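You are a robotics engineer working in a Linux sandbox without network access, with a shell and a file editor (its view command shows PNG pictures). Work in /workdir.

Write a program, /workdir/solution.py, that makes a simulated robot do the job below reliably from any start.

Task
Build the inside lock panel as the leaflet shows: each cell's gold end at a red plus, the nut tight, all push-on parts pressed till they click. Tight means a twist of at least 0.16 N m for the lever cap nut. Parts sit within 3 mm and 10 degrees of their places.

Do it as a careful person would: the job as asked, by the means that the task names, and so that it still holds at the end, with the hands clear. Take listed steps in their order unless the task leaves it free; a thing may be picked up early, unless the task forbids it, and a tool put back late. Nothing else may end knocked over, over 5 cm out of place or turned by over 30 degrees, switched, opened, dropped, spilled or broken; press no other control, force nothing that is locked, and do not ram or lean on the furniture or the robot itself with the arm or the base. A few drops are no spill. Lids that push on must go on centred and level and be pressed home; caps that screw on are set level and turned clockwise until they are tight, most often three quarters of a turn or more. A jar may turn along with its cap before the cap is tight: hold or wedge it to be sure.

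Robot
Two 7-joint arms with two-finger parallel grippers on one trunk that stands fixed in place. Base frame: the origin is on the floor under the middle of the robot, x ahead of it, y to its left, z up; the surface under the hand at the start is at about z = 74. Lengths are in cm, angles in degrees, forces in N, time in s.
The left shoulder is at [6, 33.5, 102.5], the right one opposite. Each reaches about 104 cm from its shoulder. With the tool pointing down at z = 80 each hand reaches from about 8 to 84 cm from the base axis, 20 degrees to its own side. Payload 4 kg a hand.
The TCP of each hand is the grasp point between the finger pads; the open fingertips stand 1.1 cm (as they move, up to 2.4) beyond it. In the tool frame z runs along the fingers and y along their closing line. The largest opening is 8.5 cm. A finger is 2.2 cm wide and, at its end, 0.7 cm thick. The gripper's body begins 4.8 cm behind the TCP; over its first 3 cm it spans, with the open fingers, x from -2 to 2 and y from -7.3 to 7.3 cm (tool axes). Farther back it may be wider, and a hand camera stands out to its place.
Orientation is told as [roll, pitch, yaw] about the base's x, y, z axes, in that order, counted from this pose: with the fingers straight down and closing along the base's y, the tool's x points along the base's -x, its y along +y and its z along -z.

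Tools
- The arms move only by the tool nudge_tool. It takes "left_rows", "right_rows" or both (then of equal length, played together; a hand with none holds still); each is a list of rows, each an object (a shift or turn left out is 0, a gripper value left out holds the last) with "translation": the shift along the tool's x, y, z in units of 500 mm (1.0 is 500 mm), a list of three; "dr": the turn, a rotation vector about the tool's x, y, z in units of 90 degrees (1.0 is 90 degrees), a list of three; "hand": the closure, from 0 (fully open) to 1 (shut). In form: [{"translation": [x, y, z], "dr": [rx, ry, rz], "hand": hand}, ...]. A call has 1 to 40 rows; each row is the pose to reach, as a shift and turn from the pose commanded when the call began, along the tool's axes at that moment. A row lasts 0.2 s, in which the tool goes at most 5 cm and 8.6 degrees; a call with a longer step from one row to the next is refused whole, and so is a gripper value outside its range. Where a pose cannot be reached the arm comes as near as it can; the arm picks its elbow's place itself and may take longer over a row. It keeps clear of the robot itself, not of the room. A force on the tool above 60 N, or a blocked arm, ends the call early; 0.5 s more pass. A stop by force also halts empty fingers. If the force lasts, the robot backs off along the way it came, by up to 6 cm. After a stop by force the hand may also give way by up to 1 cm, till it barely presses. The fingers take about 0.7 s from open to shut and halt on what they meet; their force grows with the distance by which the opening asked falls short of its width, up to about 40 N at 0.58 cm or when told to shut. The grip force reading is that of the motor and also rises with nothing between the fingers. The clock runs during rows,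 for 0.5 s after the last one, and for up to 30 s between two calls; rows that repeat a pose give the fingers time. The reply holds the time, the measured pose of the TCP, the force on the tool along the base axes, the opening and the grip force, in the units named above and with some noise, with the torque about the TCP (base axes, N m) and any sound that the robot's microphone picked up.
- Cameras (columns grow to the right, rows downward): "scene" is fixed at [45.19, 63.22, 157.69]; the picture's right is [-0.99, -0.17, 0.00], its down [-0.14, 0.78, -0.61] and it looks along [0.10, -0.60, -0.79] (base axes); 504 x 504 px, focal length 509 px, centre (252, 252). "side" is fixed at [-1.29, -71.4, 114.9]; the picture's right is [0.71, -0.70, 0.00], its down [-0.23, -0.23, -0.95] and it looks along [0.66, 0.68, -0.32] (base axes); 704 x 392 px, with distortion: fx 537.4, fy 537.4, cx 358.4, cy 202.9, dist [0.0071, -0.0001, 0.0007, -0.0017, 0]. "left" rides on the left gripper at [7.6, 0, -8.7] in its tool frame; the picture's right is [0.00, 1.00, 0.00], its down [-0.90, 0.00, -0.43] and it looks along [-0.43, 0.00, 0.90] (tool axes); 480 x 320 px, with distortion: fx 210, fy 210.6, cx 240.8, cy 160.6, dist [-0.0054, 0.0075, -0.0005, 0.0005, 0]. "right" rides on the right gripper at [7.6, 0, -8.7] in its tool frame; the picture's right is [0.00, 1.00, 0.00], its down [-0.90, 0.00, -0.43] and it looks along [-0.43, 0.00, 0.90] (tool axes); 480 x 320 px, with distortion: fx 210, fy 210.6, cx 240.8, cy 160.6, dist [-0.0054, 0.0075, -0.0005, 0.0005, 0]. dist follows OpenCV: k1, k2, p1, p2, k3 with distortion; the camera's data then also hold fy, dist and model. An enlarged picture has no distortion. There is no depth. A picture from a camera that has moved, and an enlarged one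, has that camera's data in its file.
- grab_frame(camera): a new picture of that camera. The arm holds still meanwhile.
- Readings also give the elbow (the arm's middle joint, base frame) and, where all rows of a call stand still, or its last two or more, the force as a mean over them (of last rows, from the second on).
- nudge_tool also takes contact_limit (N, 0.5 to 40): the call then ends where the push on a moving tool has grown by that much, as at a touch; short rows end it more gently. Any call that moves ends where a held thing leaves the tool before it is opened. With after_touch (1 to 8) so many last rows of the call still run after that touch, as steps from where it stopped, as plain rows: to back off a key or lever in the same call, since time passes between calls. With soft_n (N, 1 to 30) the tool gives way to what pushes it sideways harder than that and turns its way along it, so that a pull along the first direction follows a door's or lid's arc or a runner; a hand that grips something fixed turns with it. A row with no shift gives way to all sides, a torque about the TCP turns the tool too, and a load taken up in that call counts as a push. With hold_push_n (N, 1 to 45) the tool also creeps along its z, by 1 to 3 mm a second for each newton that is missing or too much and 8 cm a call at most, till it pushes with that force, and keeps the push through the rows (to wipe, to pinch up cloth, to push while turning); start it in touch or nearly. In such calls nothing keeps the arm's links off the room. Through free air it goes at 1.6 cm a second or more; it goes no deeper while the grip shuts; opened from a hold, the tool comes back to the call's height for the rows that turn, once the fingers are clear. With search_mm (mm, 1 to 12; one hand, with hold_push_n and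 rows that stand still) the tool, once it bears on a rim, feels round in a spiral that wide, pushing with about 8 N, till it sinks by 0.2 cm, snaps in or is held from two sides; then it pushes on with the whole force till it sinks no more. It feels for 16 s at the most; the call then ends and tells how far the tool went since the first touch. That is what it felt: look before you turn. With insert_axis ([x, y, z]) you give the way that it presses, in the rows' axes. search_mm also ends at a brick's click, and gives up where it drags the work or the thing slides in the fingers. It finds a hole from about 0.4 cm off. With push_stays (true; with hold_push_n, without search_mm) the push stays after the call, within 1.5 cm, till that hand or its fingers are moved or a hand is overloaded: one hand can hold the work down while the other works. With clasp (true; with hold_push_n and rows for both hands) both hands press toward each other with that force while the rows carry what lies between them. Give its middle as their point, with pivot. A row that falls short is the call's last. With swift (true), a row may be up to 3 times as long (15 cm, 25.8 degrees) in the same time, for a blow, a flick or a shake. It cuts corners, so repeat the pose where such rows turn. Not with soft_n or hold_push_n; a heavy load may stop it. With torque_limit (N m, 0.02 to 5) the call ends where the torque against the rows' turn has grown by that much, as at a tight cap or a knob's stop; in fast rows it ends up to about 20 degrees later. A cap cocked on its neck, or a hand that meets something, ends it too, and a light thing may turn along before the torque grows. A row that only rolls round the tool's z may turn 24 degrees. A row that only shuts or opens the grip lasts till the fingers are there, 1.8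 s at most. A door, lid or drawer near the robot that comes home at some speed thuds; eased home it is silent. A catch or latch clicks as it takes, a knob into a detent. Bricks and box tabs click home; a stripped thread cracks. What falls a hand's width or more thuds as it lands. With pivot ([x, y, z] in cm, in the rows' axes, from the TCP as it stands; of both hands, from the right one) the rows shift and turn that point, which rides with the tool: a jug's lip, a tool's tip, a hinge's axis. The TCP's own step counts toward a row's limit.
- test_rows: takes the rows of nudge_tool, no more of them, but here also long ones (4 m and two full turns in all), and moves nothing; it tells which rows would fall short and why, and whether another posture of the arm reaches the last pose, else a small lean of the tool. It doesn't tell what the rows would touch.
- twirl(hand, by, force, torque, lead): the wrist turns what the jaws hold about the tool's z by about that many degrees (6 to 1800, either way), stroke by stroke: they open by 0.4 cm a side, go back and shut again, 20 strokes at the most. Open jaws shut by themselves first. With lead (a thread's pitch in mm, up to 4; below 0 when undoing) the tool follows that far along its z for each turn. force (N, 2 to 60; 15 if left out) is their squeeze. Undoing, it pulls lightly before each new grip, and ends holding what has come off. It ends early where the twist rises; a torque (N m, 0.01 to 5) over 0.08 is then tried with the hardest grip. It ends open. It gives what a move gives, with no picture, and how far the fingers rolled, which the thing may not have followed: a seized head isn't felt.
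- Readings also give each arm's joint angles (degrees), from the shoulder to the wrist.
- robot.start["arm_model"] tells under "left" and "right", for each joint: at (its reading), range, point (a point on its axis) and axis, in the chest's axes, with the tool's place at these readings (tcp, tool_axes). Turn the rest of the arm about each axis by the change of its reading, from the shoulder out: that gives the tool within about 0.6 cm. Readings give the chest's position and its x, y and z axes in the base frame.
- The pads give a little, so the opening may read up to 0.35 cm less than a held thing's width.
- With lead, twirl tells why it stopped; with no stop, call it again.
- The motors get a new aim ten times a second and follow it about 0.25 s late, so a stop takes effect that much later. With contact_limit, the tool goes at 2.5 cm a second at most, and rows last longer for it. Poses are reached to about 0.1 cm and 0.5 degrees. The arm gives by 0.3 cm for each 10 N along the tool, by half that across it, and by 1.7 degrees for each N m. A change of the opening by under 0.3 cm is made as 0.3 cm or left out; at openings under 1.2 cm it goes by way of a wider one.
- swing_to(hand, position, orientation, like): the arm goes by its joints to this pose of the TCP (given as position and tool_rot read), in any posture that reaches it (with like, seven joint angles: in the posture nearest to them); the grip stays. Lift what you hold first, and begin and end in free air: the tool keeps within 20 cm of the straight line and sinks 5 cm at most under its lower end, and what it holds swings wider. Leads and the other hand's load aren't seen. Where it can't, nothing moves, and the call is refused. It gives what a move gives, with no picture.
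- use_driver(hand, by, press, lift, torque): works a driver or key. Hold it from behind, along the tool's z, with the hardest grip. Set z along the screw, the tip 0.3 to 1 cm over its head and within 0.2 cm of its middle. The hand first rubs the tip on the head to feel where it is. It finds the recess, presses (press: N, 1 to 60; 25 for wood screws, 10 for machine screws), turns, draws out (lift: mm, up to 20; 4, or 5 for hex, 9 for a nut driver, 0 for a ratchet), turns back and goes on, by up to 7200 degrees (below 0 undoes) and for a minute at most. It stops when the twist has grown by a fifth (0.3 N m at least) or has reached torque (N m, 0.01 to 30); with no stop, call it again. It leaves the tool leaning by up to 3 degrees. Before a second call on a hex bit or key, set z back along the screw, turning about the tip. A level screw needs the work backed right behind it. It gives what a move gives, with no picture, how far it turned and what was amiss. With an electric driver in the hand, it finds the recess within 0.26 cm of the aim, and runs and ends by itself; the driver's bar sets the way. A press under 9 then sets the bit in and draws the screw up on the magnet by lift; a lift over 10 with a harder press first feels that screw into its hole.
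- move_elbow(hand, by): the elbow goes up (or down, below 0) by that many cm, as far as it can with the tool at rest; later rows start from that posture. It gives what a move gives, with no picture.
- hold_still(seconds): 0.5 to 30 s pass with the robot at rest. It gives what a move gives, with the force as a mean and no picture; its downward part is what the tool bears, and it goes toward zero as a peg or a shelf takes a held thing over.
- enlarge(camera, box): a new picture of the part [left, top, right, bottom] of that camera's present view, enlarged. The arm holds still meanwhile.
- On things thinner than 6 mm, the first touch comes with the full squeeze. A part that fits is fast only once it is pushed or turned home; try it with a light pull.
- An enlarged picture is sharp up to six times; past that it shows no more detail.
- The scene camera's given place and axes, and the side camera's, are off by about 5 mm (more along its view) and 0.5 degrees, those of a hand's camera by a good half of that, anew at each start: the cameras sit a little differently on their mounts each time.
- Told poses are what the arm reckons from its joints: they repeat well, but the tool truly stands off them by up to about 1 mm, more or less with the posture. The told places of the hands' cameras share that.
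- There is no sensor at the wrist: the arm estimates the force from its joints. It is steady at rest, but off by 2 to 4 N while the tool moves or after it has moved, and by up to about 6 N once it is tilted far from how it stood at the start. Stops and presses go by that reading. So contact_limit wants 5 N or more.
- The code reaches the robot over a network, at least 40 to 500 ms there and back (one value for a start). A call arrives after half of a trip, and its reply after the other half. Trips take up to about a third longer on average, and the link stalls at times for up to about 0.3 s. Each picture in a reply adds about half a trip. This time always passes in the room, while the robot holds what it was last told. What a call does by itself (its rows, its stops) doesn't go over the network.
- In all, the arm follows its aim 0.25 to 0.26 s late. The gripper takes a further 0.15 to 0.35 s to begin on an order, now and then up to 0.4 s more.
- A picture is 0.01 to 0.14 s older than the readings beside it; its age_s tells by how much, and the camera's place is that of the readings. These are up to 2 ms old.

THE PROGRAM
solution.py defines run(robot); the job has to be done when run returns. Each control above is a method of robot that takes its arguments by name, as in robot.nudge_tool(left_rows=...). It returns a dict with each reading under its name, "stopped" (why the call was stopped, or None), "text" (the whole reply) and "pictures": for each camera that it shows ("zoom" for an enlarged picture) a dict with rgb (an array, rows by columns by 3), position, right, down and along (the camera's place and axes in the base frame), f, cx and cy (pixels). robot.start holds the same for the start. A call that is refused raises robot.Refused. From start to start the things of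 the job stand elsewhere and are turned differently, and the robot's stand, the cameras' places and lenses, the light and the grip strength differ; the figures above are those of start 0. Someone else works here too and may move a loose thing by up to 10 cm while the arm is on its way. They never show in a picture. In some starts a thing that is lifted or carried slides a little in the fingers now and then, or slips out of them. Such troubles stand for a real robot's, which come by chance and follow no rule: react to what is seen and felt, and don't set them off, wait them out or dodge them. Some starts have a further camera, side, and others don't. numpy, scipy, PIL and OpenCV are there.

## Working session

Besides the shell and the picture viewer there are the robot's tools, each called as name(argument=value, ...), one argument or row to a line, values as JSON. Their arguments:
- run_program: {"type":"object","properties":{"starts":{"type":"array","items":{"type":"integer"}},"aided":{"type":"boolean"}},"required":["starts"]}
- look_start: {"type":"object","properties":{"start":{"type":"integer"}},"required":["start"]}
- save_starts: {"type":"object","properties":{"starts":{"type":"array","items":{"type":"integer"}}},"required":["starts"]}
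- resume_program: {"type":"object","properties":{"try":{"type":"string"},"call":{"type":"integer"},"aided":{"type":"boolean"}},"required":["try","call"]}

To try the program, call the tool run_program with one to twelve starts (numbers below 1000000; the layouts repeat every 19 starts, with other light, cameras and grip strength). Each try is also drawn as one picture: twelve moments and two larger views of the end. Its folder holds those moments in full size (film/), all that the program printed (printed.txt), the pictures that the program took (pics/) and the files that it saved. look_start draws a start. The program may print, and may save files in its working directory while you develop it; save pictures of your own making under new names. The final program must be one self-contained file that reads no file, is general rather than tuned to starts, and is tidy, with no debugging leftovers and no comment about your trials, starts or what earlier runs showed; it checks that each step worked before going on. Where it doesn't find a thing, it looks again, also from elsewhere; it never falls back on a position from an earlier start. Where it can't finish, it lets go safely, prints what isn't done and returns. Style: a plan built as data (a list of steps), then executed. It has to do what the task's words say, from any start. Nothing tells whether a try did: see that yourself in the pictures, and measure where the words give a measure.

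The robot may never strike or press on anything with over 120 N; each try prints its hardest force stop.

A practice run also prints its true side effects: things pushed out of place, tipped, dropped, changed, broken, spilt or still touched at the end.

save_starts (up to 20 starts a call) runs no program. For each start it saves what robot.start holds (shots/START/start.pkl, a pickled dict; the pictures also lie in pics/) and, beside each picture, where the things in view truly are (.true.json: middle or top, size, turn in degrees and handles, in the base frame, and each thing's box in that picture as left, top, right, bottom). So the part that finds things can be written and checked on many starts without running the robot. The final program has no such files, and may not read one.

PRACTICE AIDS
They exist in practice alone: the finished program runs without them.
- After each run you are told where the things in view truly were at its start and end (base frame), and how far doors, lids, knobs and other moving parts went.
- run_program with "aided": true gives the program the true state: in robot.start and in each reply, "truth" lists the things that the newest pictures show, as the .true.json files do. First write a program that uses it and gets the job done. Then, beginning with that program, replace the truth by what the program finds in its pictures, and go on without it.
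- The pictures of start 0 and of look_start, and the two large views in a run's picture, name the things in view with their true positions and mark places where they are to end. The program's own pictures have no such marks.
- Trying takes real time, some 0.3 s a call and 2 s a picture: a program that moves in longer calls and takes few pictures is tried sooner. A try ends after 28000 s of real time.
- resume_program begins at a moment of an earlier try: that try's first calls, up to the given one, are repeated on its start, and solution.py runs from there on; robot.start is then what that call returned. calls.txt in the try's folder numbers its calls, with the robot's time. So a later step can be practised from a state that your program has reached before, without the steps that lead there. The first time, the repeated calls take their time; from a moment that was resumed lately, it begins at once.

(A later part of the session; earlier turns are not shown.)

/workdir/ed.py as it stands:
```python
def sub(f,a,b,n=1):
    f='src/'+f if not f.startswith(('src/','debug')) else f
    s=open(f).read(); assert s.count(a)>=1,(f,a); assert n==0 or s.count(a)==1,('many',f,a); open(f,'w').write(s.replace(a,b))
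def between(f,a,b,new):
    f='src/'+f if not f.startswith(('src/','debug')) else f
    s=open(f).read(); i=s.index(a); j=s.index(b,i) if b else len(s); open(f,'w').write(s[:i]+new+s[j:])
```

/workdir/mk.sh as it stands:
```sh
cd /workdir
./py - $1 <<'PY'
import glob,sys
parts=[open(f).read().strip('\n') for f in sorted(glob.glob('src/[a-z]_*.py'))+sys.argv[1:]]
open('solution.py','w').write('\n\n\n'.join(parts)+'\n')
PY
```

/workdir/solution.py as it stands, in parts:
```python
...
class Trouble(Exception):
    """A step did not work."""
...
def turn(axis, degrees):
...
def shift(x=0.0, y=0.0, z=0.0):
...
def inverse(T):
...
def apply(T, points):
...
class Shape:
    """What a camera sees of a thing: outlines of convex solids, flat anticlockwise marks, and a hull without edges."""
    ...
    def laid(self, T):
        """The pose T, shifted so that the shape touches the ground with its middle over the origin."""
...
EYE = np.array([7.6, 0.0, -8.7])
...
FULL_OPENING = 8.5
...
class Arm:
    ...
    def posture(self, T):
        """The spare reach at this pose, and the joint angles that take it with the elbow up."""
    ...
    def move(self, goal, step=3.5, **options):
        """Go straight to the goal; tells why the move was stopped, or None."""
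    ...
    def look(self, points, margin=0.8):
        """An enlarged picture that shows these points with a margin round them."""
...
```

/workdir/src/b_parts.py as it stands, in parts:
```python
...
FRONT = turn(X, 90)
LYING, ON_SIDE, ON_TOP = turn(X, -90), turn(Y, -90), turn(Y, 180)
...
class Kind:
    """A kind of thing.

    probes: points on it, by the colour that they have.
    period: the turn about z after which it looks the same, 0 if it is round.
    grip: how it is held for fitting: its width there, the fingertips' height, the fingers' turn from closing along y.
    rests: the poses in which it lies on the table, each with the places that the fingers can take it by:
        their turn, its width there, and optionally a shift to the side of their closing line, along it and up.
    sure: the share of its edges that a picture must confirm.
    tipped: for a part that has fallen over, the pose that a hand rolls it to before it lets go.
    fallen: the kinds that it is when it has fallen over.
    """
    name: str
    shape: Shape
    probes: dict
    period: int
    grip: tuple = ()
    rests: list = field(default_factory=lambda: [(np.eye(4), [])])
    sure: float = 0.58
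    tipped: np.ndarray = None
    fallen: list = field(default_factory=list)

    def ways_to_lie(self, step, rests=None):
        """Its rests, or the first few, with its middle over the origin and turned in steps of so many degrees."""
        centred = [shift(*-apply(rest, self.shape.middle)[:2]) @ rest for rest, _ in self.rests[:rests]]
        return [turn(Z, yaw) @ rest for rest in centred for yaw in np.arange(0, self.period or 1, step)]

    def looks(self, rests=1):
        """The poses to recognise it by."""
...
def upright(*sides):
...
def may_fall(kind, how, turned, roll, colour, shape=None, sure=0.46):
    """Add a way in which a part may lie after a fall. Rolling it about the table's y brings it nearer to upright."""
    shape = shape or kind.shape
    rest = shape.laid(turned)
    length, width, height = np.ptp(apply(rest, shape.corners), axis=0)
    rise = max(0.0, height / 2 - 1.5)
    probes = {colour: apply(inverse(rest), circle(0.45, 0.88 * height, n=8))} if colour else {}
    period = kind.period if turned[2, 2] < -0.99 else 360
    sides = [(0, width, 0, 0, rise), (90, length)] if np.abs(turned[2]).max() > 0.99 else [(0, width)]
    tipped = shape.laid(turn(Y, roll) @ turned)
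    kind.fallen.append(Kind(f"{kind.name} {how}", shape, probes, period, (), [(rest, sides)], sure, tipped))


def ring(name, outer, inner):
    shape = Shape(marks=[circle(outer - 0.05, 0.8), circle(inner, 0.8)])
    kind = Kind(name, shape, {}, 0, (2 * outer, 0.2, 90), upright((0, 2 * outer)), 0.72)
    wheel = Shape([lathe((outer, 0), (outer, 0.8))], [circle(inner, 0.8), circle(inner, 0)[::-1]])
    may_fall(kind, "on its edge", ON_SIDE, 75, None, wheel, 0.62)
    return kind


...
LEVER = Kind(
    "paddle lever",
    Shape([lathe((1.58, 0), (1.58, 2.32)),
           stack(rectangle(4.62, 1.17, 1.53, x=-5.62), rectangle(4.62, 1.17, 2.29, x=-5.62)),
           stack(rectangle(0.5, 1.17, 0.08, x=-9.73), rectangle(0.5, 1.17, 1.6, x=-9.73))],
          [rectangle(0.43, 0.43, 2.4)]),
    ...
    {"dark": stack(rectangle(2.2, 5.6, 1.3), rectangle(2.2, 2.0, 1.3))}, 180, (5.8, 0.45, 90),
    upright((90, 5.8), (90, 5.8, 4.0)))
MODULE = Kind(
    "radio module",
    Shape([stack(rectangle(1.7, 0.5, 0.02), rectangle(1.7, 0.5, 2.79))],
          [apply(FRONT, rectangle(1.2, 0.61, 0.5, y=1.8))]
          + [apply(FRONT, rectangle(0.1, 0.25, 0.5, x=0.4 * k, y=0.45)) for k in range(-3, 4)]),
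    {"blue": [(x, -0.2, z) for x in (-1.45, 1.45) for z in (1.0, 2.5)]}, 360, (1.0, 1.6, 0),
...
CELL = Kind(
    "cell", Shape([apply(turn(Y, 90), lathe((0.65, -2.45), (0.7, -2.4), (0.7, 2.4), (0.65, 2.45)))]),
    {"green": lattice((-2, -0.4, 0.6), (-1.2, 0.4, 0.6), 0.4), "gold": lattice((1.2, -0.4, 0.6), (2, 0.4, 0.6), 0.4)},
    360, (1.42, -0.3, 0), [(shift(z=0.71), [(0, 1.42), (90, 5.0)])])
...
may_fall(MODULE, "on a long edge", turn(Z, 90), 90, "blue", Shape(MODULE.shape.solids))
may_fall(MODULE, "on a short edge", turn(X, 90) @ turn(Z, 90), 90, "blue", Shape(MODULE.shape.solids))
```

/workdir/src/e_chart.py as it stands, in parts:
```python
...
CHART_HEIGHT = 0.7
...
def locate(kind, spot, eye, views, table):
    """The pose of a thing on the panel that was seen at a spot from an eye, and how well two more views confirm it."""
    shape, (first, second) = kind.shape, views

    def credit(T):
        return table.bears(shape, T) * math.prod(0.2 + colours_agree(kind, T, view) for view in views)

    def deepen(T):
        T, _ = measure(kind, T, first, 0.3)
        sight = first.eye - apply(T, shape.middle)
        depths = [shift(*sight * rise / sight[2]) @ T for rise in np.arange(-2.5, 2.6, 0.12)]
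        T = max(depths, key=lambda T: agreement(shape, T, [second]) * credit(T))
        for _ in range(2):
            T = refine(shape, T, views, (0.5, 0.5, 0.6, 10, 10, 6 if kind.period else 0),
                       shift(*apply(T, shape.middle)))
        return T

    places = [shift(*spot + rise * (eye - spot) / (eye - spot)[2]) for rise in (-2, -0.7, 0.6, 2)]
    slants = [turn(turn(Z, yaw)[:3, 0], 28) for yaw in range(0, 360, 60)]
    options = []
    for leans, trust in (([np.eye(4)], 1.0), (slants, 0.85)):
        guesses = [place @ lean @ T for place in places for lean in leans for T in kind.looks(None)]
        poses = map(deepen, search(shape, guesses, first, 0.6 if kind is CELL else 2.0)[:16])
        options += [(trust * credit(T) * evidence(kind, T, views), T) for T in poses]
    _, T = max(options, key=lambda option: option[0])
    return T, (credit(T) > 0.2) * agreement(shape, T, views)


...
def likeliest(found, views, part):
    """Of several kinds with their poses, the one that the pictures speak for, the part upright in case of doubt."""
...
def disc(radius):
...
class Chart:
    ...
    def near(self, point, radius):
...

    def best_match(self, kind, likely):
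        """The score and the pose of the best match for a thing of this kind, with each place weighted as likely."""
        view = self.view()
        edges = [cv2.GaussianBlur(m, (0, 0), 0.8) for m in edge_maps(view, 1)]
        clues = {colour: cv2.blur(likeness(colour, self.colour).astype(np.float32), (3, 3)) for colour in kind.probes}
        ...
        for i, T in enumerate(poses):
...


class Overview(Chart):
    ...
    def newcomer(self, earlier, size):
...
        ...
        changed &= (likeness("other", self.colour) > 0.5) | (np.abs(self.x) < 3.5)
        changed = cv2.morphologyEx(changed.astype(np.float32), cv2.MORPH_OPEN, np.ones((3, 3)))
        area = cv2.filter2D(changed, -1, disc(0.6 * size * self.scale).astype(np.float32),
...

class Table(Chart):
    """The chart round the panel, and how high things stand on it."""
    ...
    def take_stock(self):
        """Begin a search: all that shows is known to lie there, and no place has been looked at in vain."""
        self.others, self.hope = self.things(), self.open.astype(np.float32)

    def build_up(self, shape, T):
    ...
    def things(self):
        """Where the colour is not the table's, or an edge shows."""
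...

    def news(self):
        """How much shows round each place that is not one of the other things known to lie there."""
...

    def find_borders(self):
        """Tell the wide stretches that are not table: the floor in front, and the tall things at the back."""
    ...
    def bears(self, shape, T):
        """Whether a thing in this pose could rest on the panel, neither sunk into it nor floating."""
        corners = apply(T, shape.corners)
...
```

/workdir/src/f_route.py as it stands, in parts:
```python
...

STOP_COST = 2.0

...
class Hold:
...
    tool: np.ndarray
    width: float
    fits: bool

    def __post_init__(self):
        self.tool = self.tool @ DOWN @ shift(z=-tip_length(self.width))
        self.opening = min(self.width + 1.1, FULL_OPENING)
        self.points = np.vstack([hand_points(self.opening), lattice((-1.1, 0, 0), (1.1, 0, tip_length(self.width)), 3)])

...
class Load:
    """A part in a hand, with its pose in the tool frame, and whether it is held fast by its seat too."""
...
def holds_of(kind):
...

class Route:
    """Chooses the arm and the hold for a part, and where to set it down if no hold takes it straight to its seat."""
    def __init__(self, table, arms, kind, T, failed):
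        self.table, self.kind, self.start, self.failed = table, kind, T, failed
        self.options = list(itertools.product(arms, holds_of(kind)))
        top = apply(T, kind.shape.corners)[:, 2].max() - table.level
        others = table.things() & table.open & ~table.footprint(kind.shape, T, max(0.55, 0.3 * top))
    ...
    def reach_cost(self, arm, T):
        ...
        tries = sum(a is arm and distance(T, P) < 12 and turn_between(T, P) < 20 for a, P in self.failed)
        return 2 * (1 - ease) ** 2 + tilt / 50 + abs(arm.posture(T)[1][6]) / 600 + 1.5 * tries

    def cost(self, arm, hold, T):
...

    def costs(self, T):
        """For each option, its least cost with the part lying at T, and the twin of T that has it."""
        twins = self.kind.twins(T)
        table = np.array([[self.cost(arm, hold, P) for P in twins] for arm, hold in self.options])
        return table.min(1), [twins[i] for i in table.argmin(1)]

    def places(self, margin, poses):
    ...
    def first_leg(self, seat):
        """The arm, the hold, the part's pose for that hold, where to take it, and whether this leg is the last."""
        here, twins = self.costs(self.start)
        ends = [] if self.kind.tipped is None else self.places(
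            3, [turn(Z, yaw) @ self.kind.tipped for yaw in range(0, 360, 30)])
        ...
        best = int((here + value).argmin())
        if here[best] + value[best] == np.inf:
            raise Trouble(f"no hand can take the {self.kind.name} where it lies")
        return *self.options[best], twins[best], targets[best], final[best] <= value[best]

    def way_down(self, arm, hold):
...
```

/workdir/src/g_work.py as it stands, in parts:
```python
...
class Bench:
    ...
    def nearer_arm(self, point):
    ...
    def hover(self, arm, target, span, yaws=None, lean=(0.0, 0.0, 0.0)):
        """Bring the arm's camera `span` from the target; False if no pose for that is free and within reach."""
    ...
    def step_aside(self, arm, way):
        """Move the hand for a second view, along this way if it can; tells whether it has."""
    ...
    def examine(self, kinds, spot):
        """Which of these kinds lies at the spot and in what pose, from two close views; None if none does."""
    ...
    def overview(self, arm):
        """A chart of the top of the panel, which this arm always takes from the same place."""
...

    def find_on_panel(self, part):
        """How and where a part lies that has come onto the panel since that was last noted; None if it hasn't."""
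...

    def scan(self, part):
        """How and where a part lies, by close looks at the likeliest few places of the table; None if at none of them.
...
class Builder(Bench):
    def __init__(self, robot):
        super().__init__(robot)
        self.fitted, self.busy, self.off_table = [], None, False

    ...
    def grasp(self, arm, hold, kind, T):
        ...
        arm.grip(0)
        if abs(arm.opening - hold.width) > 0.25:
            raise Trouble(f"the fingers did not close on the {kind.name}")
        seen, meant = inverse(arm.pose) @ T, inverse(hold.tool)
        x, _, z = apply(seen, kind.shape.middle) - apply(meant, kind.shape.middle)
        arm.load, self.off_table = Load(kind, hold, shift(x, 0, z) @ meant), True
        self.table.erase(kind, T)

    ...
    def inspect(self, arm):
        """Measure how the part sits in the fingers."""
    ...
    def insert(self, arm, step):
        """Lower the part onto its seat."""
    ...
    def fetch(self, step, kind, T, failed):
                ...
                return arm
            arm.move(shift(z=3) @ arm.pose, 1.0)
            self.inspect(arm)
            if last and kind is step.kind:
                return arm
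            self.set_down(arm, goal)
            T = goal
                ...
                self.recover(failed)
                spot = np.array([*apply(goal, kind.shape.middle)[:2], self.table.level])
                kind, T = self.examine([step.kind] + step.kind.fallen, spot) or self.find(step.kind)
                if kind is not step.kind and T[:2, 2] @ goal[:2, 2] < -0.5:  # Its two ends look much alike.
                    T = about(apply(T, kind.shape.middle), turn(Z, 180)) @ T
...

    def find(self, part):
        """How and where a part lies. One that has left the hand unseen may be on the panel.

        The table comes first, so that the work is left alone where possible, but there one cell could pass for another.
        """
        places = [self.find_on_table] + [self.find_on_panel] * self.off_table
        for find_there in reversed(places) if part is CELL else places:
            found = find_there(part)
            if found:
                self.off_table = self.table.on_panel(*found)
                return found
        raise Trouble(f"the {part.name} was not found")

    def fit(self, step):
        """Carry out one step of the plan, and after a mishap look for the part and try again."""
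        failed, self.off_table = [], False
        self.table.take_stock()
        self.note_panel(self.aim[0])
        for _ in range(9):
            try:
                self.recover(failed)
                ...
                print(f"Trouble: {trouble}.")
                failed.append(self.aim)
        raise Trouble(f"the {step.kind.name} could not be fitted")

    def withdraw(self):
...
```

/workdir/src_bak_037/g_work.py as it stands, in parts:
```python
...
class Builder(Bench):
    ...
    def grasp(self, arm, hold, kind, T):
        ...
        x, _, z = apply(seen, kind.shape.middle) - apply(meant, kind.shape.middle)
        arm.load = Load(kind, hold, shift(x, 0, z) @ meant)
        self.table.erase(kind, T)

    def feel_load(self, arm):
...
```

View /workdir/view/m.png

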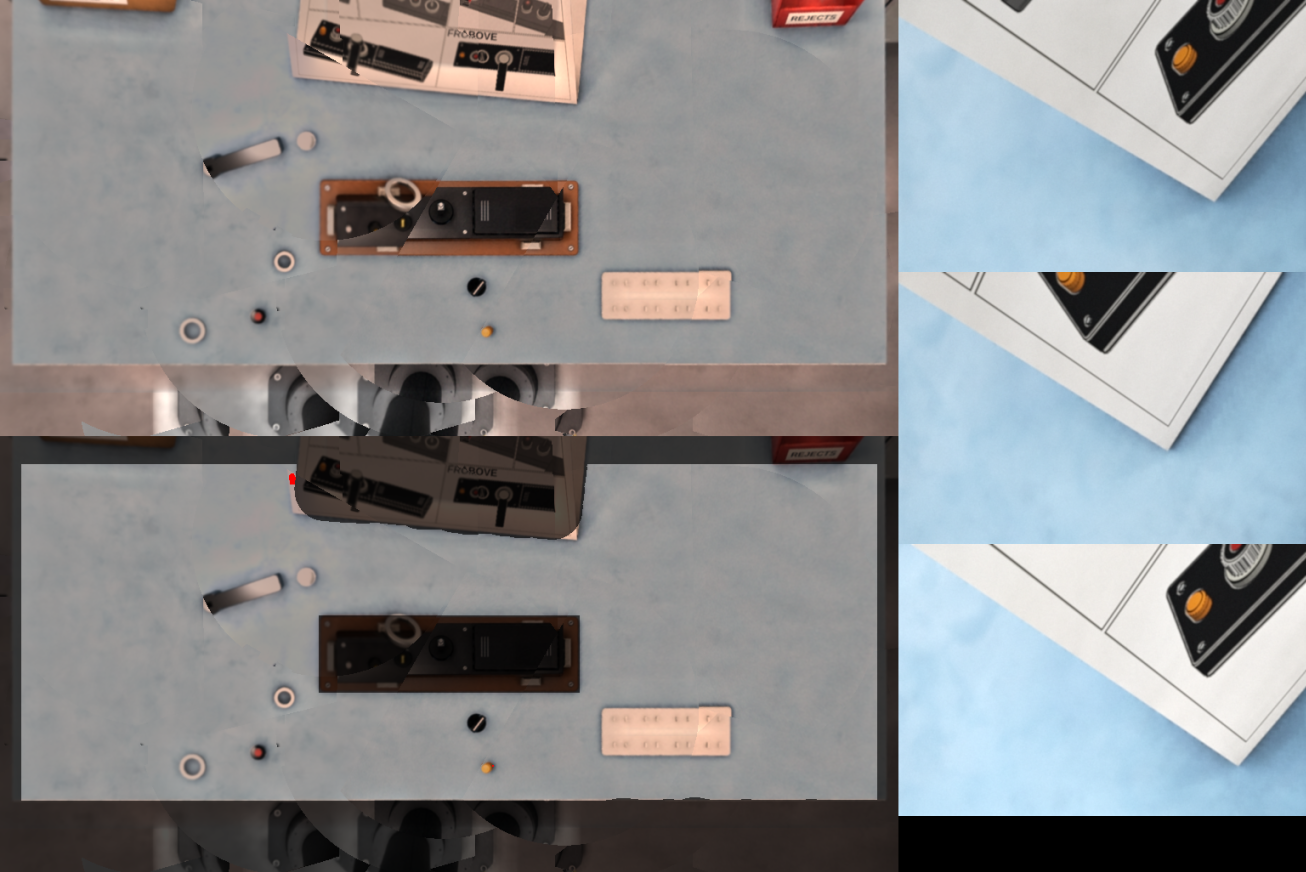

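```bash
cd /workdir && cp -r src src_bak_039 && cat > /tmp/e3.py <<'EOF'
import sys; sys.path.insert(0,'/workdir')
from ed import *
# ---- kinds
sub('b_parts.py','''    tipped: for a part''','''    leans: the slopes at which to look for it where it may lean on something.
    tipped: for a part''')
sub('b_parts.py','''    tipped: np.ndarray = None
''','''    leans: tuple = (28,)
    tipped: np.ndarray = None
''')
sub('b_parts.py','''[(rest, sides)], sure, tipped))
''','''[(rest, sides)], sure, (28,), tipped))
''')
sub('b_parts.py','''upright((0, 2 * outer)), 0.72)''','''upright((0, 2 * outer)), 0.72, (28, 56))''')
sub('b_parts.py','None, wheel, 0.62)','None, wheel, 0.72)')
sub('b_parts.py','''upright((90, 5.8), (90, 5.8, 4.0)))''','''upright((90, 5.8), (90, 5.8, 4.0)), leans=(28, 56))''')
sub('b_parts.py','''def ring(''','''def lever_may_fall(how, turned, width):
    """Add a way in which the lever may lie. It is stood on its paddle's end by its hub, to lean over right side up."""
    rest = LEVER.shape.laid(turned)
    sides = [(0, width, *apply(rest, (-0.4, 0, 1.16))[:2])]
    LEVER.fallen.append(Kind(f"{LEVER.name} {how}", LEVER.shape, {"other": [(x, 0, 1.9) for x in range(-9, 2, 2)]}, 360,
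                             (), [(rest, sides)], LEVER.sure, (), LEVER.shape.laid(turn(Y, -68))))


def ring(''')
sub('b_parts.py','''may_fall(MODULE, "on a short edge", turn(X, 90) @ turn(Z, 90), 90, "blue", Shape(MODULE.shape.solids))
''','''may_fall(MODULE, "on a short edge", turn(X, 90) @ turn(Z, 90), 90, "blue", Shape(MODULE.shape.solids))
lever_may_fall("upside down", ON_TOP, 3.2)
lever_may_fall("on its left side", turn(Y, -2.3) @ FRONT, 2.35)
lever_may_fall("on its right side", turn(Y, -2.3) @ LYING, 2.35)
''')
# ---- locate
sub('e_chart.py','''"""The pose of a thing on the panel that was seen at a spot from an eye, and how well two more views confirm it."""''',
'''"""The pose of a thing that may lean, seen at a spot from an eye, and how well two more views confirm it."""''')
between('e_chart.py','    slants = [turn(turn(Z','''        guesses = [place @''','''    options = []
    for slope in (0, *kind.leans):
        leans = [turn(turn(Z, yaw)[:3, 0], slope) for yaw in range(0, 360 if slope else 1, 60 if slope < 40 else 40)]
''')
sub('e_chart.py','(trust * credit(T)','((0.85 if slope else 1.0) * credit(T)')
# ---- newcomers
between('e_chart.py','        changed = cv2.morphologyEx(changed.astype','class Table(Chart)','''        return self.largest_patch(changed, size)


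''')
sub('e_chart.py','''    def best_match(''','''    def largest_patch(self, marked, size):
        """The middle of the place of this size where most is marked, or None if hardly anything is."""
        marked = cv2.morphologyEx(marked.astype(np.float32), cv2.MORPH_OPEN, np.ones((3, 3)))
        area = cv2.filter2D(marked, -1, disc(0.6 * size * self.scale).astype(np.float32), borderType=cv2.BORDER_CONSTANT)
        if area.max() < 0.8 * self.scale ** 2:
            return None
        spot = np.unravel_index(area.argmax(), area.shape)
        patch = (marked > 0) & (np.hypot(self.x - self.x[spot], self.y - self.y[spot]) < 0.8 * size)
        return apply(self.frame, (self.x[patch].mean(), self.y[patch].mean(), CHART_HEIGHT))

    def best_match(''')
sub('e_chart.py','''        self.others, self.hope = self.things(), self.open.astype(np.float32)
''','''        beside_walls = cv2.dilate((self.heights > 9).astype(np.uint8), disc(2.5 * self.scale)) > 0
        self.others, self.hope = self.things() | beside_walls, self.open.astype(np.float32)
''')
between('e_chart.py','    def news(self):','    def find_borders','''    def new_things(self):
        return self.things() & self.open & ~self.others

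    def news(self):
        """How much shows round each place that is not one of the other things known to lie there."""
        return cv2.blur(self.new_things().astype(np.float32), (self.scale + 3,) * 2)

''')
sub('e_chart.py','could rest on the panel, neither sunk into it nor floating','could rest on the panel or the table, neither sunk in nor floating')
# ---- bench
between('g_work.py','    def find_on_panel(self, part):','    def scan(self','''    def study(self, part, arm, spot, eye, yaws=None):
        """How and where a part lies that may lean on something and was seen at a spot from an eye; else None."""
        if not self.hover(arm, spot, 22, yaws):
            return None
        margin = part.shape.size / 2 + 3.5
        views = [arm.look(spot, margin)]
        if not self.step_aside(arm, turn(Z, 45)[:3, 0]):
            return None
        views.append(arm.look(spot, margin))
        found = [(kind, *locate(kind, spot, eye, views, self.table)) for kind in [part] + part.fallen]
        return likeliest([(kind, T) for kind, T, share in found if share > 0.4], views, part)

    def find_on_panel(self, part):
        """Look for the part at the place where the panel has changed since it was last noted."""
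        arm, earlier = self.noted
        spot = self.overview(arm).newcomer(earlier, part.shape.size)
        return None if spot is None else self.study(part, arm, spot, apply(arm.pose, EYE), (180, 165, 195, 0))

    def find_askew(self, part):
        """Look for the part at the place where something has newly turned up on the table."""
        spot = self.table.largest_patch(self.table.new_things(), part.shape.size)
        return None if spot is None else self.study(part, self.nearer_arm(spot), spot + 1.3 * Z, spot + 30 * Z)

''')
between('g_work.py','    def find(self, part):','    def fit(self, step):','''    def find(self, part):
        """How and where a part lies. One that has left the hand unseen may be on the panel.

        The table comes first, so that the work is left alone where possible, though one cell there could pass for
        another. While the part keeps eluding the fingers, the ways of looking take turns at being first.
        """
        ways = [self.find_on_table] + [self.find_on_panel] * self.off_table + [self.find_askew]
        first = max(self.misses - 1, 0) // 2 % len(ways)
        for way in [self.find_on_panel] * (self.off_table and part is CELL) + ways[first:] + ways[:first]:
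            found = way(part)
            if found:
                return found
        raise Trouble(f"the {part.name} was not found")

''')
sub('g_work.py','self.fitted, self.busy, self.off_table = [], None, False','self.fitted, self.busy, self.off_table, self.misses = [], None, False, 0')
sub('g_work.py','''        arm.load, self.off_table = Load(kind, hold, shift(x, 0, z) @ meant), True
''','''        arm.load = Load(kind, hold, shift(x, 0, z) @ meant)
        self.off_table, self.misses = True, 0
''')
sub('g_work.py','failed, self.off_table = [], False','failed, self.off_table, self.misses = [], False, 0')
sub('g_work.py','''                failed.append(self.aim)
''','''                failed.append(self.aim)
                self.misses += 1
''')
sub('g_work.py','        for _ in range(9):\n','        for _ in range(12):\n')
sub('g_work.py','''                spot = np.array([*apply(goal, kind.shape.middle)[:2], self.table.level])
                kind, T = self.examine([step.kind] + step.kind.fallen, spot) or self.find(step.kind)
''','''                self.table.hope[self.table.near(goal[:3, 3], 0.6 * kind.shape.size + 1)] = 3
                kind, T = self.find(step.kind)
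''')
# ---- rough holds
sub('f_route.py','''    """A way to hold a part: the tool's pose in the part's frame, the width held, and whether it can be fitted so."""
    tool: np.ndarray
    width: float
    fits: bool
''','''    """A way to hold a part: the tool's pose in the part's frame, the width held, and whether it can be fitted so.

    In a rough hold the fingers only get round the part, and may shift it as they close.
    """
    tool: np.ndarray
    width: float
    fits: bool
    rough: bool = False
''')
sub('f_route.py','''class Route:''','''def rough_holds(shape, T):
    """Holds from above, with the fingers turned every way, for a thing that lies in the pose T."""
    for yaw, tilt in itertools.product(range(0, 360, 15), (-20, 0, 20)):
        corners = apply(turn(Z, -yaw) @ T, shape.corners)
        low, high = corners.min(0), corners.max(0)
        x, y, z = (low + high) / 2
        tips = turn(Z, yaw) @ shift(x, y, max(z - 0.5, low[2] + 0.25 + abs(tilt) / 55)) @ turn(Y, tilt)
        if high[1] - low[1] < FULL_OPENING - 1.1:
            yield Hold(inverse(T) @ tips, high[1] - low[1], False, True)


class Route:''')
sub('f_route.py','''        self.options = list(itertools.product(arms, holds_of(kind)))
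''','''        self.arms, self.options = arms, list(itertools.product(arms, holds_of(kind)))
''')
sub('f_route.py','''        return 2 * (1 - ease) ** 2 + tilt / 50 + abs(arm.posture(T)[1][6]) / 600 + 1.5 * tries
''','''        return 2 * (1 - ease) ** 2 + tilt / 50 + abs(arm.posture(T)[1][6]) / 600 + 1.5 * tries
''')
sub('f_route.py','''        here, twins = self.costs(self.start)
''','''        here, twins = self.costs(self.start, 6)
''')
sub('f_route.py','''    def costs(self, T):
        """For each option, its least cost with the part lying at T, and the twin of T that has it."""
        twins = self.kind.twins(T)
        table = np.array([[self.cost(arm, hold, P) for P in twins] for arm, hold in self.options])
''','''    def costs(self, T):
        """For each option, its least cost to take the part at T, and the twin of T that has it."""
        twins = self.kind.twins(T)
        table = np.array([[self.cost(arm, hold, P) + 6 * abs((P @ hold.tool)[2, 1]) for P in twins]
                          for arm, hold in self.options])
''')
sub('f_route.py','self.costs(self.start, 6)','self.costs(self.start)')
sub('f_route.py','''        if here[best] + value[best] == np.inf:
            raise Trouble(f"no hand can take the {self.kind.name} where it lies")
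        return *self.options[best], twins[best], targets[best], final[best] <= value[best]
''','''        if here[best] > ROUGH_COST or value[best] == np.inf:
            options = list(itertools.product(self.arms, rough_holds(self.kind.shape, self.start)))
            costs = [self.cost(arm, hold, self.start) + 0.3 * hold.width + ROUGH_COST for arm, hold in options]
            if min(costs, default=np.inf) < here[best] + value[best]:
                return *options[int(np.argmin(costs))], self.start, None, False
        if here[best] + value[best] == np.inf:
            raise Trouble(f"no hand can take the {self.kind.name} where it lies")
        return *self.options[best], twins[best], targets[best], final[best] <= value[best]
''')
sub('f_route.py','STOP_COST = 2.0','STOP_COST, ROUGH_COST = 2.0, 8.0')
sub('g_work.py','''        if abs(arm.opening - hold.width) > 0.25:
''','''        if arm.opening < 0.3 or abs(arm.opening - hold.width) > (hold.width if hold.rough else 0.25):
''')
sub('g_work.py','''            arm.move(shift(z=3) @ arm.pose, 1.0)
            self.inspect(arm)
''','''            arm.move(shift(z=3) @ arm.pose, 1.0)
            if hold.rough:
                raise Trouble(f"the {kind.name} lay awkwardly, and is put down elsewhere")
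            self.inspect(arm)
''')
EOF
./py /tmp/e3.py; sh mk.sh; ./py -c "import solution"; sed -n '/^def locate/,/^def evidence/p' solution.py; sed -n '/^class Overview/,/^class Table/p' solution.py
```

```text
def locate(kind, spot, eye, views, table):
    """The pose of a thing that may lean, seen at a spot from an eye, and how well two more views confirm it."""
    shape, (first, second) = kind.shape, views

    def credit(T):
        return table.bears(shape, T) * math.prod(0.2 + colours_agree(kind, T, view) for view in views)

    def deepen(T):
        T, _ = measure(kind, T, first, 0.3)
        sight = first.eye - apply(T, shape.middle)
        depths = [shift(*sight * rise / sight[2]) @ T for rise in np.arange(-2.5, 2.6, 0.12)]
        T = max(depths, key=lambda T: agreement(shape, T, [second]) * credit(T))
        for _ in range(2):
            T = refine(shape, T, views, (0.5, 0.5, 0.6, 10, 10, 6 if kind.period else 0),
                       shift(*apply(T, shape.middle)))
        return T

    places = [shift(*spot + rise * (eye - spot) / (eye - spot)[2]) for rise in (-2, -0.7, 0.6, 2)]
    options = []
    for slope in (0, *kind.leans):
        leans = [turn(turn(Z, yaw)[:3, 0], slope) for yaw in range(0, 360 if slope else 1, 60 if slope < 40 else 40)]
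        guesses = [place @ lean @ T for place in places for lean in leans for T in kind.looks(None)]
        poses = map(deepen, search(shape, guesses, first, 0.6 if kind is CELL else 2.0)[:16])
        options += [((0.85 if slope else 1.0) * credit(T) * evidence(kind, T, views), T) for T in poses]
    _, T = max(options, key=lambda option: option[0])
    return T, (credit(T) > 0.2) * agreement(shape, T, views)


def evidence(kind, T, views):
class Overview(Chart):
    """The chart of the top of the panel."""

    def __init__(self, panel):
        super().__init__(panel @ shift(z=3.5 - CHART_HEIGHT), (6, 19), 8)

    def unshaded(self, colours, use):
        return colours

    def newcomer(self, earlier, size):
        """The middle of a thing of this size that an earlier overview doesn't show, or None."""
        old, new = (np.log(cv2.blur(chart.colour, (3, 3)) + 0.15) for chart in (earlier, self))
        changed = np.maximum(new - cv2.dilate(old, disc(2)), cv2.erode(old, disc(2)) - new).max(2) > 0.15
        changed &= (self.slant < np.inf) & (earlier.slant < np.inf)
        changed &= (likeness("other", self.colour) > 0.5) | (np.abs(self.x) < 3.5)
        return self.largest_patch(changed, size)


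class Table(Chart):
```

```bash
cd /workdir && ls && wc -l src/*.py solution.py && cat mk.sh
```

```text
ba0.py
ba1.py
c7.py
c8.py
cal.pkl
cal1.py
cal2.py
calv.pkl
cand0.py
ch0.py
chv.py
col0.py
collect.py
debug.py
dev.py
dims.py
ed.py
exp.py
exp2.py
exp3.py
fal0.py
fr0.py
harness.py
hv.py
inj.py
ins0.py
lay0.py
lg.sh
lib0.py
lib1.py
lo.py
mk.sh
mont.py
n1.py
n2.py
n3.py
n4.py
nc.py
nc2.py
nc3.py
nc4.py
nc5.py
nc6.py
nut0.py
ov.py
pan.json
pan0.py
pan1.py
parts0.py
pics
pr.sh
pv.py
py
rec0.py
rp.py
rt0.py
rt1.py
runs
seat0.py
seat1.py
shapes0.py
shots
show_truth.py
sm.py
solution.py
src
src_bak_025
src_bak_031
src_bak_032
src_bak_036
src_bak_037
src_bak_039
st.py
start0
sv0.py
sw0.py
t_fit.py
tmp_dbg.py
tp.py
tri.py
tri2.py
tv.py
tw.py
view
vw.py
   140 src/a_geometry.py
   167 src/b_parts.py
   227 src/c_fit.py
   194 src/d_arm.py
   298 src/e_chart.py
   146 src/f_route.py
   485 src/g_work.py
    51 src/h_plan.py
  1709 solution.py
  3417 total
cd /workdir
./py - $1 <<'PY'
import glob,sys
parts=[open(f).read().strip('\n') for f in sorted(glob.glob('src/[a-z]_*.py'))+sys.argv[1:]]
open('solution.py','w').write('\n\n\n'.join(parts)+'\n')
PY
```

```bash
cd /workdir && cat src/a_geometry.py src/b_parts.py
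```

```text
"""Build the inside lock panel: radio module, cells, cover, trim rings, controls, lever and nut.

Lengths are in cm, angles in degrees, forces in N. A pose is a 4 x 4 matrix.
"""
import itertools
import math
from dataclasses import dataclass, field
from functools import cached_property

import cv2
import numpy as np
from scipy.spatial.transform import Rotation

X, Y, Z = np.eye(3)


class Trouble(Exception):
    """A step did not work."""


# ---------------------------------------------------------------- geometry

def turn(axis, degrees):
    T = np.eye(4)
    T[:3, :3] = Rotation.from_rotvec(np.asarray(axis, float) * degrees, degrees=True).as_matrix()
    return T


def shift(x=0.0, y=0.0, z=0.0):
    T = np.eye(4)
    T[:3, 3] = x, y, z
    return T


def twist(v):
    """The pose of a shift v[:3] and a rotation vector v[3:]."""
    return shift(*v[:3]) @ turn(v[3:], 1.0)


def inverse(T):
    out = np.eye(4)
    out[:3, :3] = T[:3, :3].T
    out[:3, 3] = -T[:3, :3].T @ T[:3, 3]
    return out


def about(point, T):
    """The motion T, with its turn made about the point."""
    return shift(*point) @ T @ shift(*-point)


def apply(T, points):
    return np.asarray(points, float) @ T[:3, :3].T + T[:3, 3]


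def rotvec(T):
    return Rotation.from_matrix(T[:3, :3]).as_rotvec(degrees=True)


def angle(a, b):
    return np.degrees(np.arctan2(np.linalg.norm(np.cross(a, b)), np.dot(a, b)))


def heading(v):
    return np.degrees(np.arctan2(v[1], v[0]))


def wrap(degrees):
    return (degrees + 180.0) % 360.0 - 180.0


def distance(A, B):
    return float(np.linalg.norm(A[:3, 3] - B[:3, 3]))


def turn_between(A, B):
    return float(np.linalg.norm(rotvec(inverse(A) @ B)))


def circle(r, z, x=0.0, y=0.0, n=36):
    a = np.arange(n) * 2 * np.pi / n
    return np.stack([x + r * np.cos(a), y + r * np.sin(a), np.full(n, z)], 1)


def band(r, low, high):
    """The outline of the part of a drum's wall that faces x."""
    arc = np.roll(circle(r, low), 7, 0)[:15]
    return np.vstack([arc, arc[::-1] + (high - low) * Z])


def rectangle(half_x, half_y, z, x=0.0, y=0.0):
    return np.array([(x + i * half_x, y + j * half_y, z) for i, j in ((1, -1), (1, 1), (-1, 1), (-1, -1))])


def cross_mark(long, short, z, x, y):
    arm = np.array([(long, -short, 0.0), (long, short, 0.0), (short, short, 0.0)])
    return np.vstack([apply(shift(x, y, z) @ turn(Z, a), arm) for a in (0, 90, 180, 270)])


def lathe(*profile, x=0.0, y=0.0):
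    """The corners of a round solid with the given (radius, height) profile."""
    return np.vstack([circle(r, z, x, y) for r, z in profile])


def stack(*loops):
    return np.vstack(loops)


def lattice(low, high, step):
    """Points that fill a box."""
    return np.array(list(itertools.product(
        *(np.linspace(a, b, math.ceil((b - a) / step) + 1) for a, b in zip(low, high)))))


@dataclass
class Shape:
    """What a camera sees of a thing: outlines of convex solids, flat anticlockwise marks, and a hull without edges."""
    solids: list = field(default_factory=list)
    marks: list = field(default_factory=list)
    hull: list = field(default_factory=list)

    @property
    def corners(self):
        return np.vstack(self.solids + self.marks + self.hull)

    @property
    def box(self):
        return self.corners.min(0), self.corners.max(0)

    @property
    def middle(self):
        return np.mean(self.box, axis=0)

    @property
    def size(self):
        return np.ptp(self.corners, axis=0).max()

    def laid(self, T):
        """The pose T, shifted so that the shape touches the ground with its middle over the origin."""
        return shift(*-apply(T, self.middle)[:2], -apply(T, self.corners)[:, 2].min()) @ T


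# ---------------------------------------------------------------- the panel and its parts
# The panel's frame lies on the table under the middle of the shell, with y toward the lamp.
# A part's frame lies under its middle as it is fitted; a cell's lies on its axis, with x toward the gold end.

TABLE_HEIGHT, LOOSE_HEIGHT = 74.0, 2.8
SOCKET, BAY, SPINDLE, BLADE, PIN, LAMP = -5.8, -9.6, 1.2, 6.8, 11.6, 15.1
SLOTS = [-14.64 + 1.81 * i for i in range(4)]
SIGN_X, SIGN_Z = 1.3, 1.87
FRONT = turn(X, 90)
LYING, ON_SIDE, ON_TOP = turn(X, -90), turn(Y, -90), turn(Y, 180)

# Boxes (low, high) that enclose the finished panel on its board.
PANEL_BLOCKS = [((-5.6, -19.1, 0), (5.6, 19.1, 0.9)), ((-4.7, -18.0, 0), (4.7, 18.0, 2.2)),
                ((-3.6, -16.9, 0), (3.6, 16.9, 4.9)), ((-1.7, -0.5, 0), (1.7, 13.0, 8.2))]
# The top faces of the bare panel.
PANEL_RELIEF = [rectangle(5.5, 19.0, 0.8), rectangle(3.4, 16.7, 1.9), rectangle(3.4, 10.1, 3.5, y=6.6),
                rectangle(3.4, 0.5, 3.5, y=-16.2), rectangle(0.4, 16.7, 3.5, x=-3.0), rectangle(0.4, 16.7, 3.5, x=3.0),
                circle(1.65, 4.3, y=SPINDLE), circle(0.6, 7.6, y=SPINDLE), circle(1.25, 4.3, y=BLADE),
                circle(0.95, 4.3, y=PIN)]
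BAY_LEDGE = rectangle(2.886, 6.465, 3.17, y=BAY)


def panel_shape(polarity):
    """The panel's clear marks, with each slot's plus on the given side of x."""
    marks = [circle(0.24, 3.57, x, y) for x in (-2.6, 2.6) for y in (-2.0, 15.8)]
    marks += [rectangle(0.43, 0.125, 4.8, y=BLADE), circle(0.22, 4.8, y=PIN), circle(0.3, 3.83, y=LAMP)]
    for side, y in zip(polarity, SLOTS):
        marks += [cross_mark(0.55, 0.15, SIGN_Z, side * SIGN_X, y), rectangle(0.125, 0.45, SIGN_Z, -side * SIGN_X, y)]
    return Shape(marks=marks)


@dataclass(eq=False)
class Kind:
    """A kind of thing.

    probes: points on it, by the colour that they have.
    period: the turn about z after which it looks the same, 0 if it is round.
    grip: how it is held for fitting: its width there, the fingertips' height, the fingers' turn from closing along y.
    rests: the poses in which it lies on the table, each with the places that the fingers can take it by:
        their turn, its width there, and optionally a shift to the side of their closing line, along it and up.
    sure: the share of its edges that a picture must confirm.
    leans: the slopes at which to look for it where it may lean on something.
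    tipped: for a part that has fallen over, the pose that a hand rolls it to before it lets go.
    fallen: the kinds that it is when it has fallen over.
    """
    name: str
    shape: Shape
    probes: dict
    period: int
    grip: tuple = ()
    rests: list = field(default_factory=lambda: [(np.eye(4), [])])
    sure: float = 0.58
    leans: tuple = (28,)
    tipped: np.ndarray = None
    fallen: list = field(default_factory=list)

    def ways_to_lie(self, step, rests=None):
        """Its rests, or the first few, with its middle over the origin and turned in steps of so many degrees."""
        centred = [shift(*-apply(rest, self.shape.middle)[:2]) @ rest for rest, _ in self.rests[:rests]]
        return [turn(Z, yaw) @ rest for rest in centred for yaw in np.arange(0, self.period or 1, step)]

    def looks(self, rests=1):
        """The poses to recognise it by."""
        return self.ways_to_lie(min(15, 60 / self.shape.size), rests)

    def twins(self, T):
        """The poses that can't be told from T."""
        return [T @ turn(Z, yaw) for yaw in range(0, 360, self.period or 20)]


def upright(*sides):
    return [(np.eye(4), list(sides))]


def may_fall(kind, how, turned, roll, colour, shape=None, sure=0.46):
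    """Add a way in which a part may lie after a fall. Rolling it about the table's y brings it nearer to upright."""
    shape = shape or kind.shape
    rest = shape.laid(turned)
    length, width, height = np.ptp(apply(rest, shape.corners), axis=0)
    rise = max(0.0, height / 2 - 1.5)
    probes = {colour: apply(inverse(rest), circle(0.45, 0.88 * height, n=8))} if colour else {}
    period = kind.period if turned[2, 2] < -0.99 else 360
    sides = [(0, width, 0, 0, rise), (90, length)] if np.abs(turned[2]).max() > 0.99 else [(0, width)]
    tipped = shape.laid(turn(Y, roll) @ turned)
    kind.fallen.append(Kind(f"{kind.name} {how}", shape, probes, period, (), [(rest, sides)], sure, (28,), tipped))


def lever_may_fall(how, turned, width):
    """Add a way in which the lever may lie. It is stood on its paddle's end by its hub, to lean over right side up."""
    rest = LEVER.shape.laid(turned)
    sides = [(0, width, *apply(rest, (-0.4, 0, 1.16))[:2])]
    LEVER.fallen.append(Kind(f"{LEVER.name} {how}", LEVER.shape, {"other": [(x, 0, 1.9) for x in range(-9, 2, 2)]}, 360,
                             (), [(rest, sides)], LEVER.sure, (), LEVER.shape.laid(turn(Y, -68))))


def ring(name, outer, inner):
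    shape = Shape(marks=[circle(outer - 0.05, 0.8), circle(inner, 0.8)])
    kind = Kind(name, shape, {}, 0, (2 * outer, 0.2, 90), upright((0, 2 * outer)), 0.72, (28, 56))
    wheel = Shape([lathe((outer, 0), (outer, 0.8))], [circle(inner, 0.8), circle(inner, 0)[::-1]])
    may_fall(kind, "on its edge", ON_SIDE, 75, None, wheel, 0.72)
    return kind


BOARD = Kind("board", Shape(marks=[rectangle(5.5, 19.0, 0.6)]),
             {"brown": [(x, y, 0.8) for x in (-4.9, 4.9) for y in (-17, -14, -4, 0, 4, 14, 17)],
              "other": rectangle(4.5, 18.3, 0.8), "table": stack(rectangle(4.5, 21.5, 0), rectangle(0, 23, 0))}, 180)
LARGE_RING = ring("large trim ring", 2.35, 1.71)
MEDIUM_RING = ring("medium trim ring", 1.85, 1.31)
SMALL_RING = ring("small trim ring", 1.5, 1.01)
NUT = Kind("lever cap nut", Shape(marks=[circle(1.24, 1.4)]), {}, 0, (2.6, 0.3, 90), upright((0, 2.6)), 0.48)
LENS = Kind("lamp lens",
            Shape([lathe((0.69, 0), (0.69, 1.1), (0.55, 1.3))], [circle(0.55, 1.3), circle(0.34, 0)[::-1]]),
            {"orange": circle(0.3, 1.0, n=4)}, 0, (1.4, 0.3, 90), upright((0, 1.4)))
BUTTON = Kind("privacy button",
              Shape([lathe((1.11, 0), (1.11, 1.49), (0.95, 1.6))], [circle(0.51, 1.61), circle(0.3, 0)[::-1]]),
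              {"red": circle(0.2, 1.6, n=4)}, 0, (2.3, 0.4, 90), upright((0, 2.3)), 0.5)
TURN_PIECE = Kind(
    "turn piece",
    Shape([lathe((1.37, 0), (1.37, 0.62)), stack(rectangle(1.33, 0.38, 0.7), rectangle(1.33, 0.38, 2.03))],
          [rectangle(1.12, 0.1, 2.11), rectangle(0.48, 0.15, 0)[::-1]]),
    {"other": rectangle(0.3, 0.8, 0.7)}, 180, (0.85, 0.95, 0),
    upright((0, 2.8), (45, 2.8), (90, 2.8), (135, 2.8)), 0.66)
LEVER = Kind(
    "paddle lever",
    Shape([lathe((1.58, 0), (1.58, 2.32)),
           stack(rectangle(4.62, 1.17, 1.53, x=-5.62), rectangle(4.62, 1.17, 2.29, x=-5.62)),
           stack(rectangle(0.5, 1.17, 0.08, x=-9.73), rectangle(0.5, 1.17, 1.6, x=-9.73))],
          [rectangle(0.43, 0.43, 2.4)]),
    {"other": [(x, 0, 2.3) for x in (1, -1.5, -3.5, -5.5, -7.5, -9.5)]}, 360, (3.2, 0.5, 0),
    upright((0, 3.2), (0, 2.35, -4.5)))
COVER = Kind(
    "cell bay cover",
    Shape([stack(rectangle(2.89, 6.39, 0), rectangle(2.89, 6.39, 1.19))],
          [rectangle(1.31, 0.09, 1.3, y=side * y) for side in (1, -1) for y in (4.71, 5.11, 5.51)]),
    {"dark": stack(rectangle(2.2, 5.6, 1.3), rectangle(2.2, 2.0, 1.3))}, 180, (5.8, 0.45, 90),
    upright((90, 5.8), (90, 5.8, 4.0)), leans=(28, 56))
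MODULE = Kind(
    "radio module",
    Shape([stack(rectangle(1.7, 0.5, 0.02), rectangle(1.7, 0.5, 2.79))],
          [apply(FRONT, rectangle(1.2, 0.61, 0.5, y=1.8))]
          + [apply(FRONT, rectangle(0.1, 0.25, 0.5, x=0.4 * k, y=0.45)) for k in range(-3, 4)]),
    {"blue": [(x, -0.2, z) for x in (-1.45, 1.45) for z in (1.0, 2.5)]}, 360, (1.0, 1.6, 0),
    [(shift(z=0.5) @ LYING @ shift(z=-1.4), [(90, 3.4), (0, 2.8)]), (np.eye(4), [(0, 1.0), (90, 3.4)])])
CELL = Kind(
    "cell", Shape([apply(turn(Y, 90), lathe((0.65, -2.45), (0.7, -2.4), (0.7, 2.4), (0.65, 2.45)))]),
    {"green": lattice((-2, -0.4, 0.6), (-1.2, 0.4, 0.6), 0.4), "gold": lattice((1.2, -0.4, 0.6), (2, 0.4, 0.6), 0.4)},
    360, (1.42, -0.3, 0), [(shift(z=0.71), [(0, 1.42), (90, 5.0)])])

NUT_HULL = [lathe((0.92, 0), (1.31, 0.3), (1.31, 1.4))]
NUT_SIDE = Shape(marks=[band(1.32, 0.3, 1.4), band(0.92, 0, 0.01)], hull=NUT_HULL)
NUT_UNDERSIDE = Shape(marks=[circle(r, z)[::-1] for r, z in ((0.33, 0), (0.92, 0), (1.27, 0.33))], hull=NUT_HULL)
may_fall(LENS, "on its side", ON_SIDE, 75, "orange")
may_fall(LENS, "upside down", ON_TOP, 75, "orange")
may_fall(BUTTON, "on its side", ON_SIDE, 75, "other")
may_fall(BUTTON, "upside down", ON_TOP, 75, "other", sure=0.35)
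may_fall(NUT, "on its side", ON_SIDE, 75, None, NUT_SIDE, 0.68)
may_fall(NUT, "upside down", ON_TOP, 90, None, NUT_UNDERSIDE, 0.62)
may_fall(TURN_PIECE, "on its side", turn(Y, -122) @ turn(Z, 90), 90, "other")
may_fall(TURN_PIECE, "on its end", ON_SIDE, 75, "other")
may_fall(TURN_PIECE, "upside down", ON_TOP, 75, "other")
may_fall(MODULE, "on a long edge", turn(Z, 90), 90, "blue", Shape(MODULE.shape.solids))
may_fall(MODULE, "on a short edge", turn(X, 90) @ turn(Z, 90), 90, "blue", Shape(MODULE.shape.solids))
lever_may_fall("upside down", ON_TOP, 3.2)
lever_may_fall("on its left side", turn(Y, -2.3) @ FRONT, 2.35)
lever_may_fall("on its right side", turn(Y, -2.3) @ LYING, 2.35)
```

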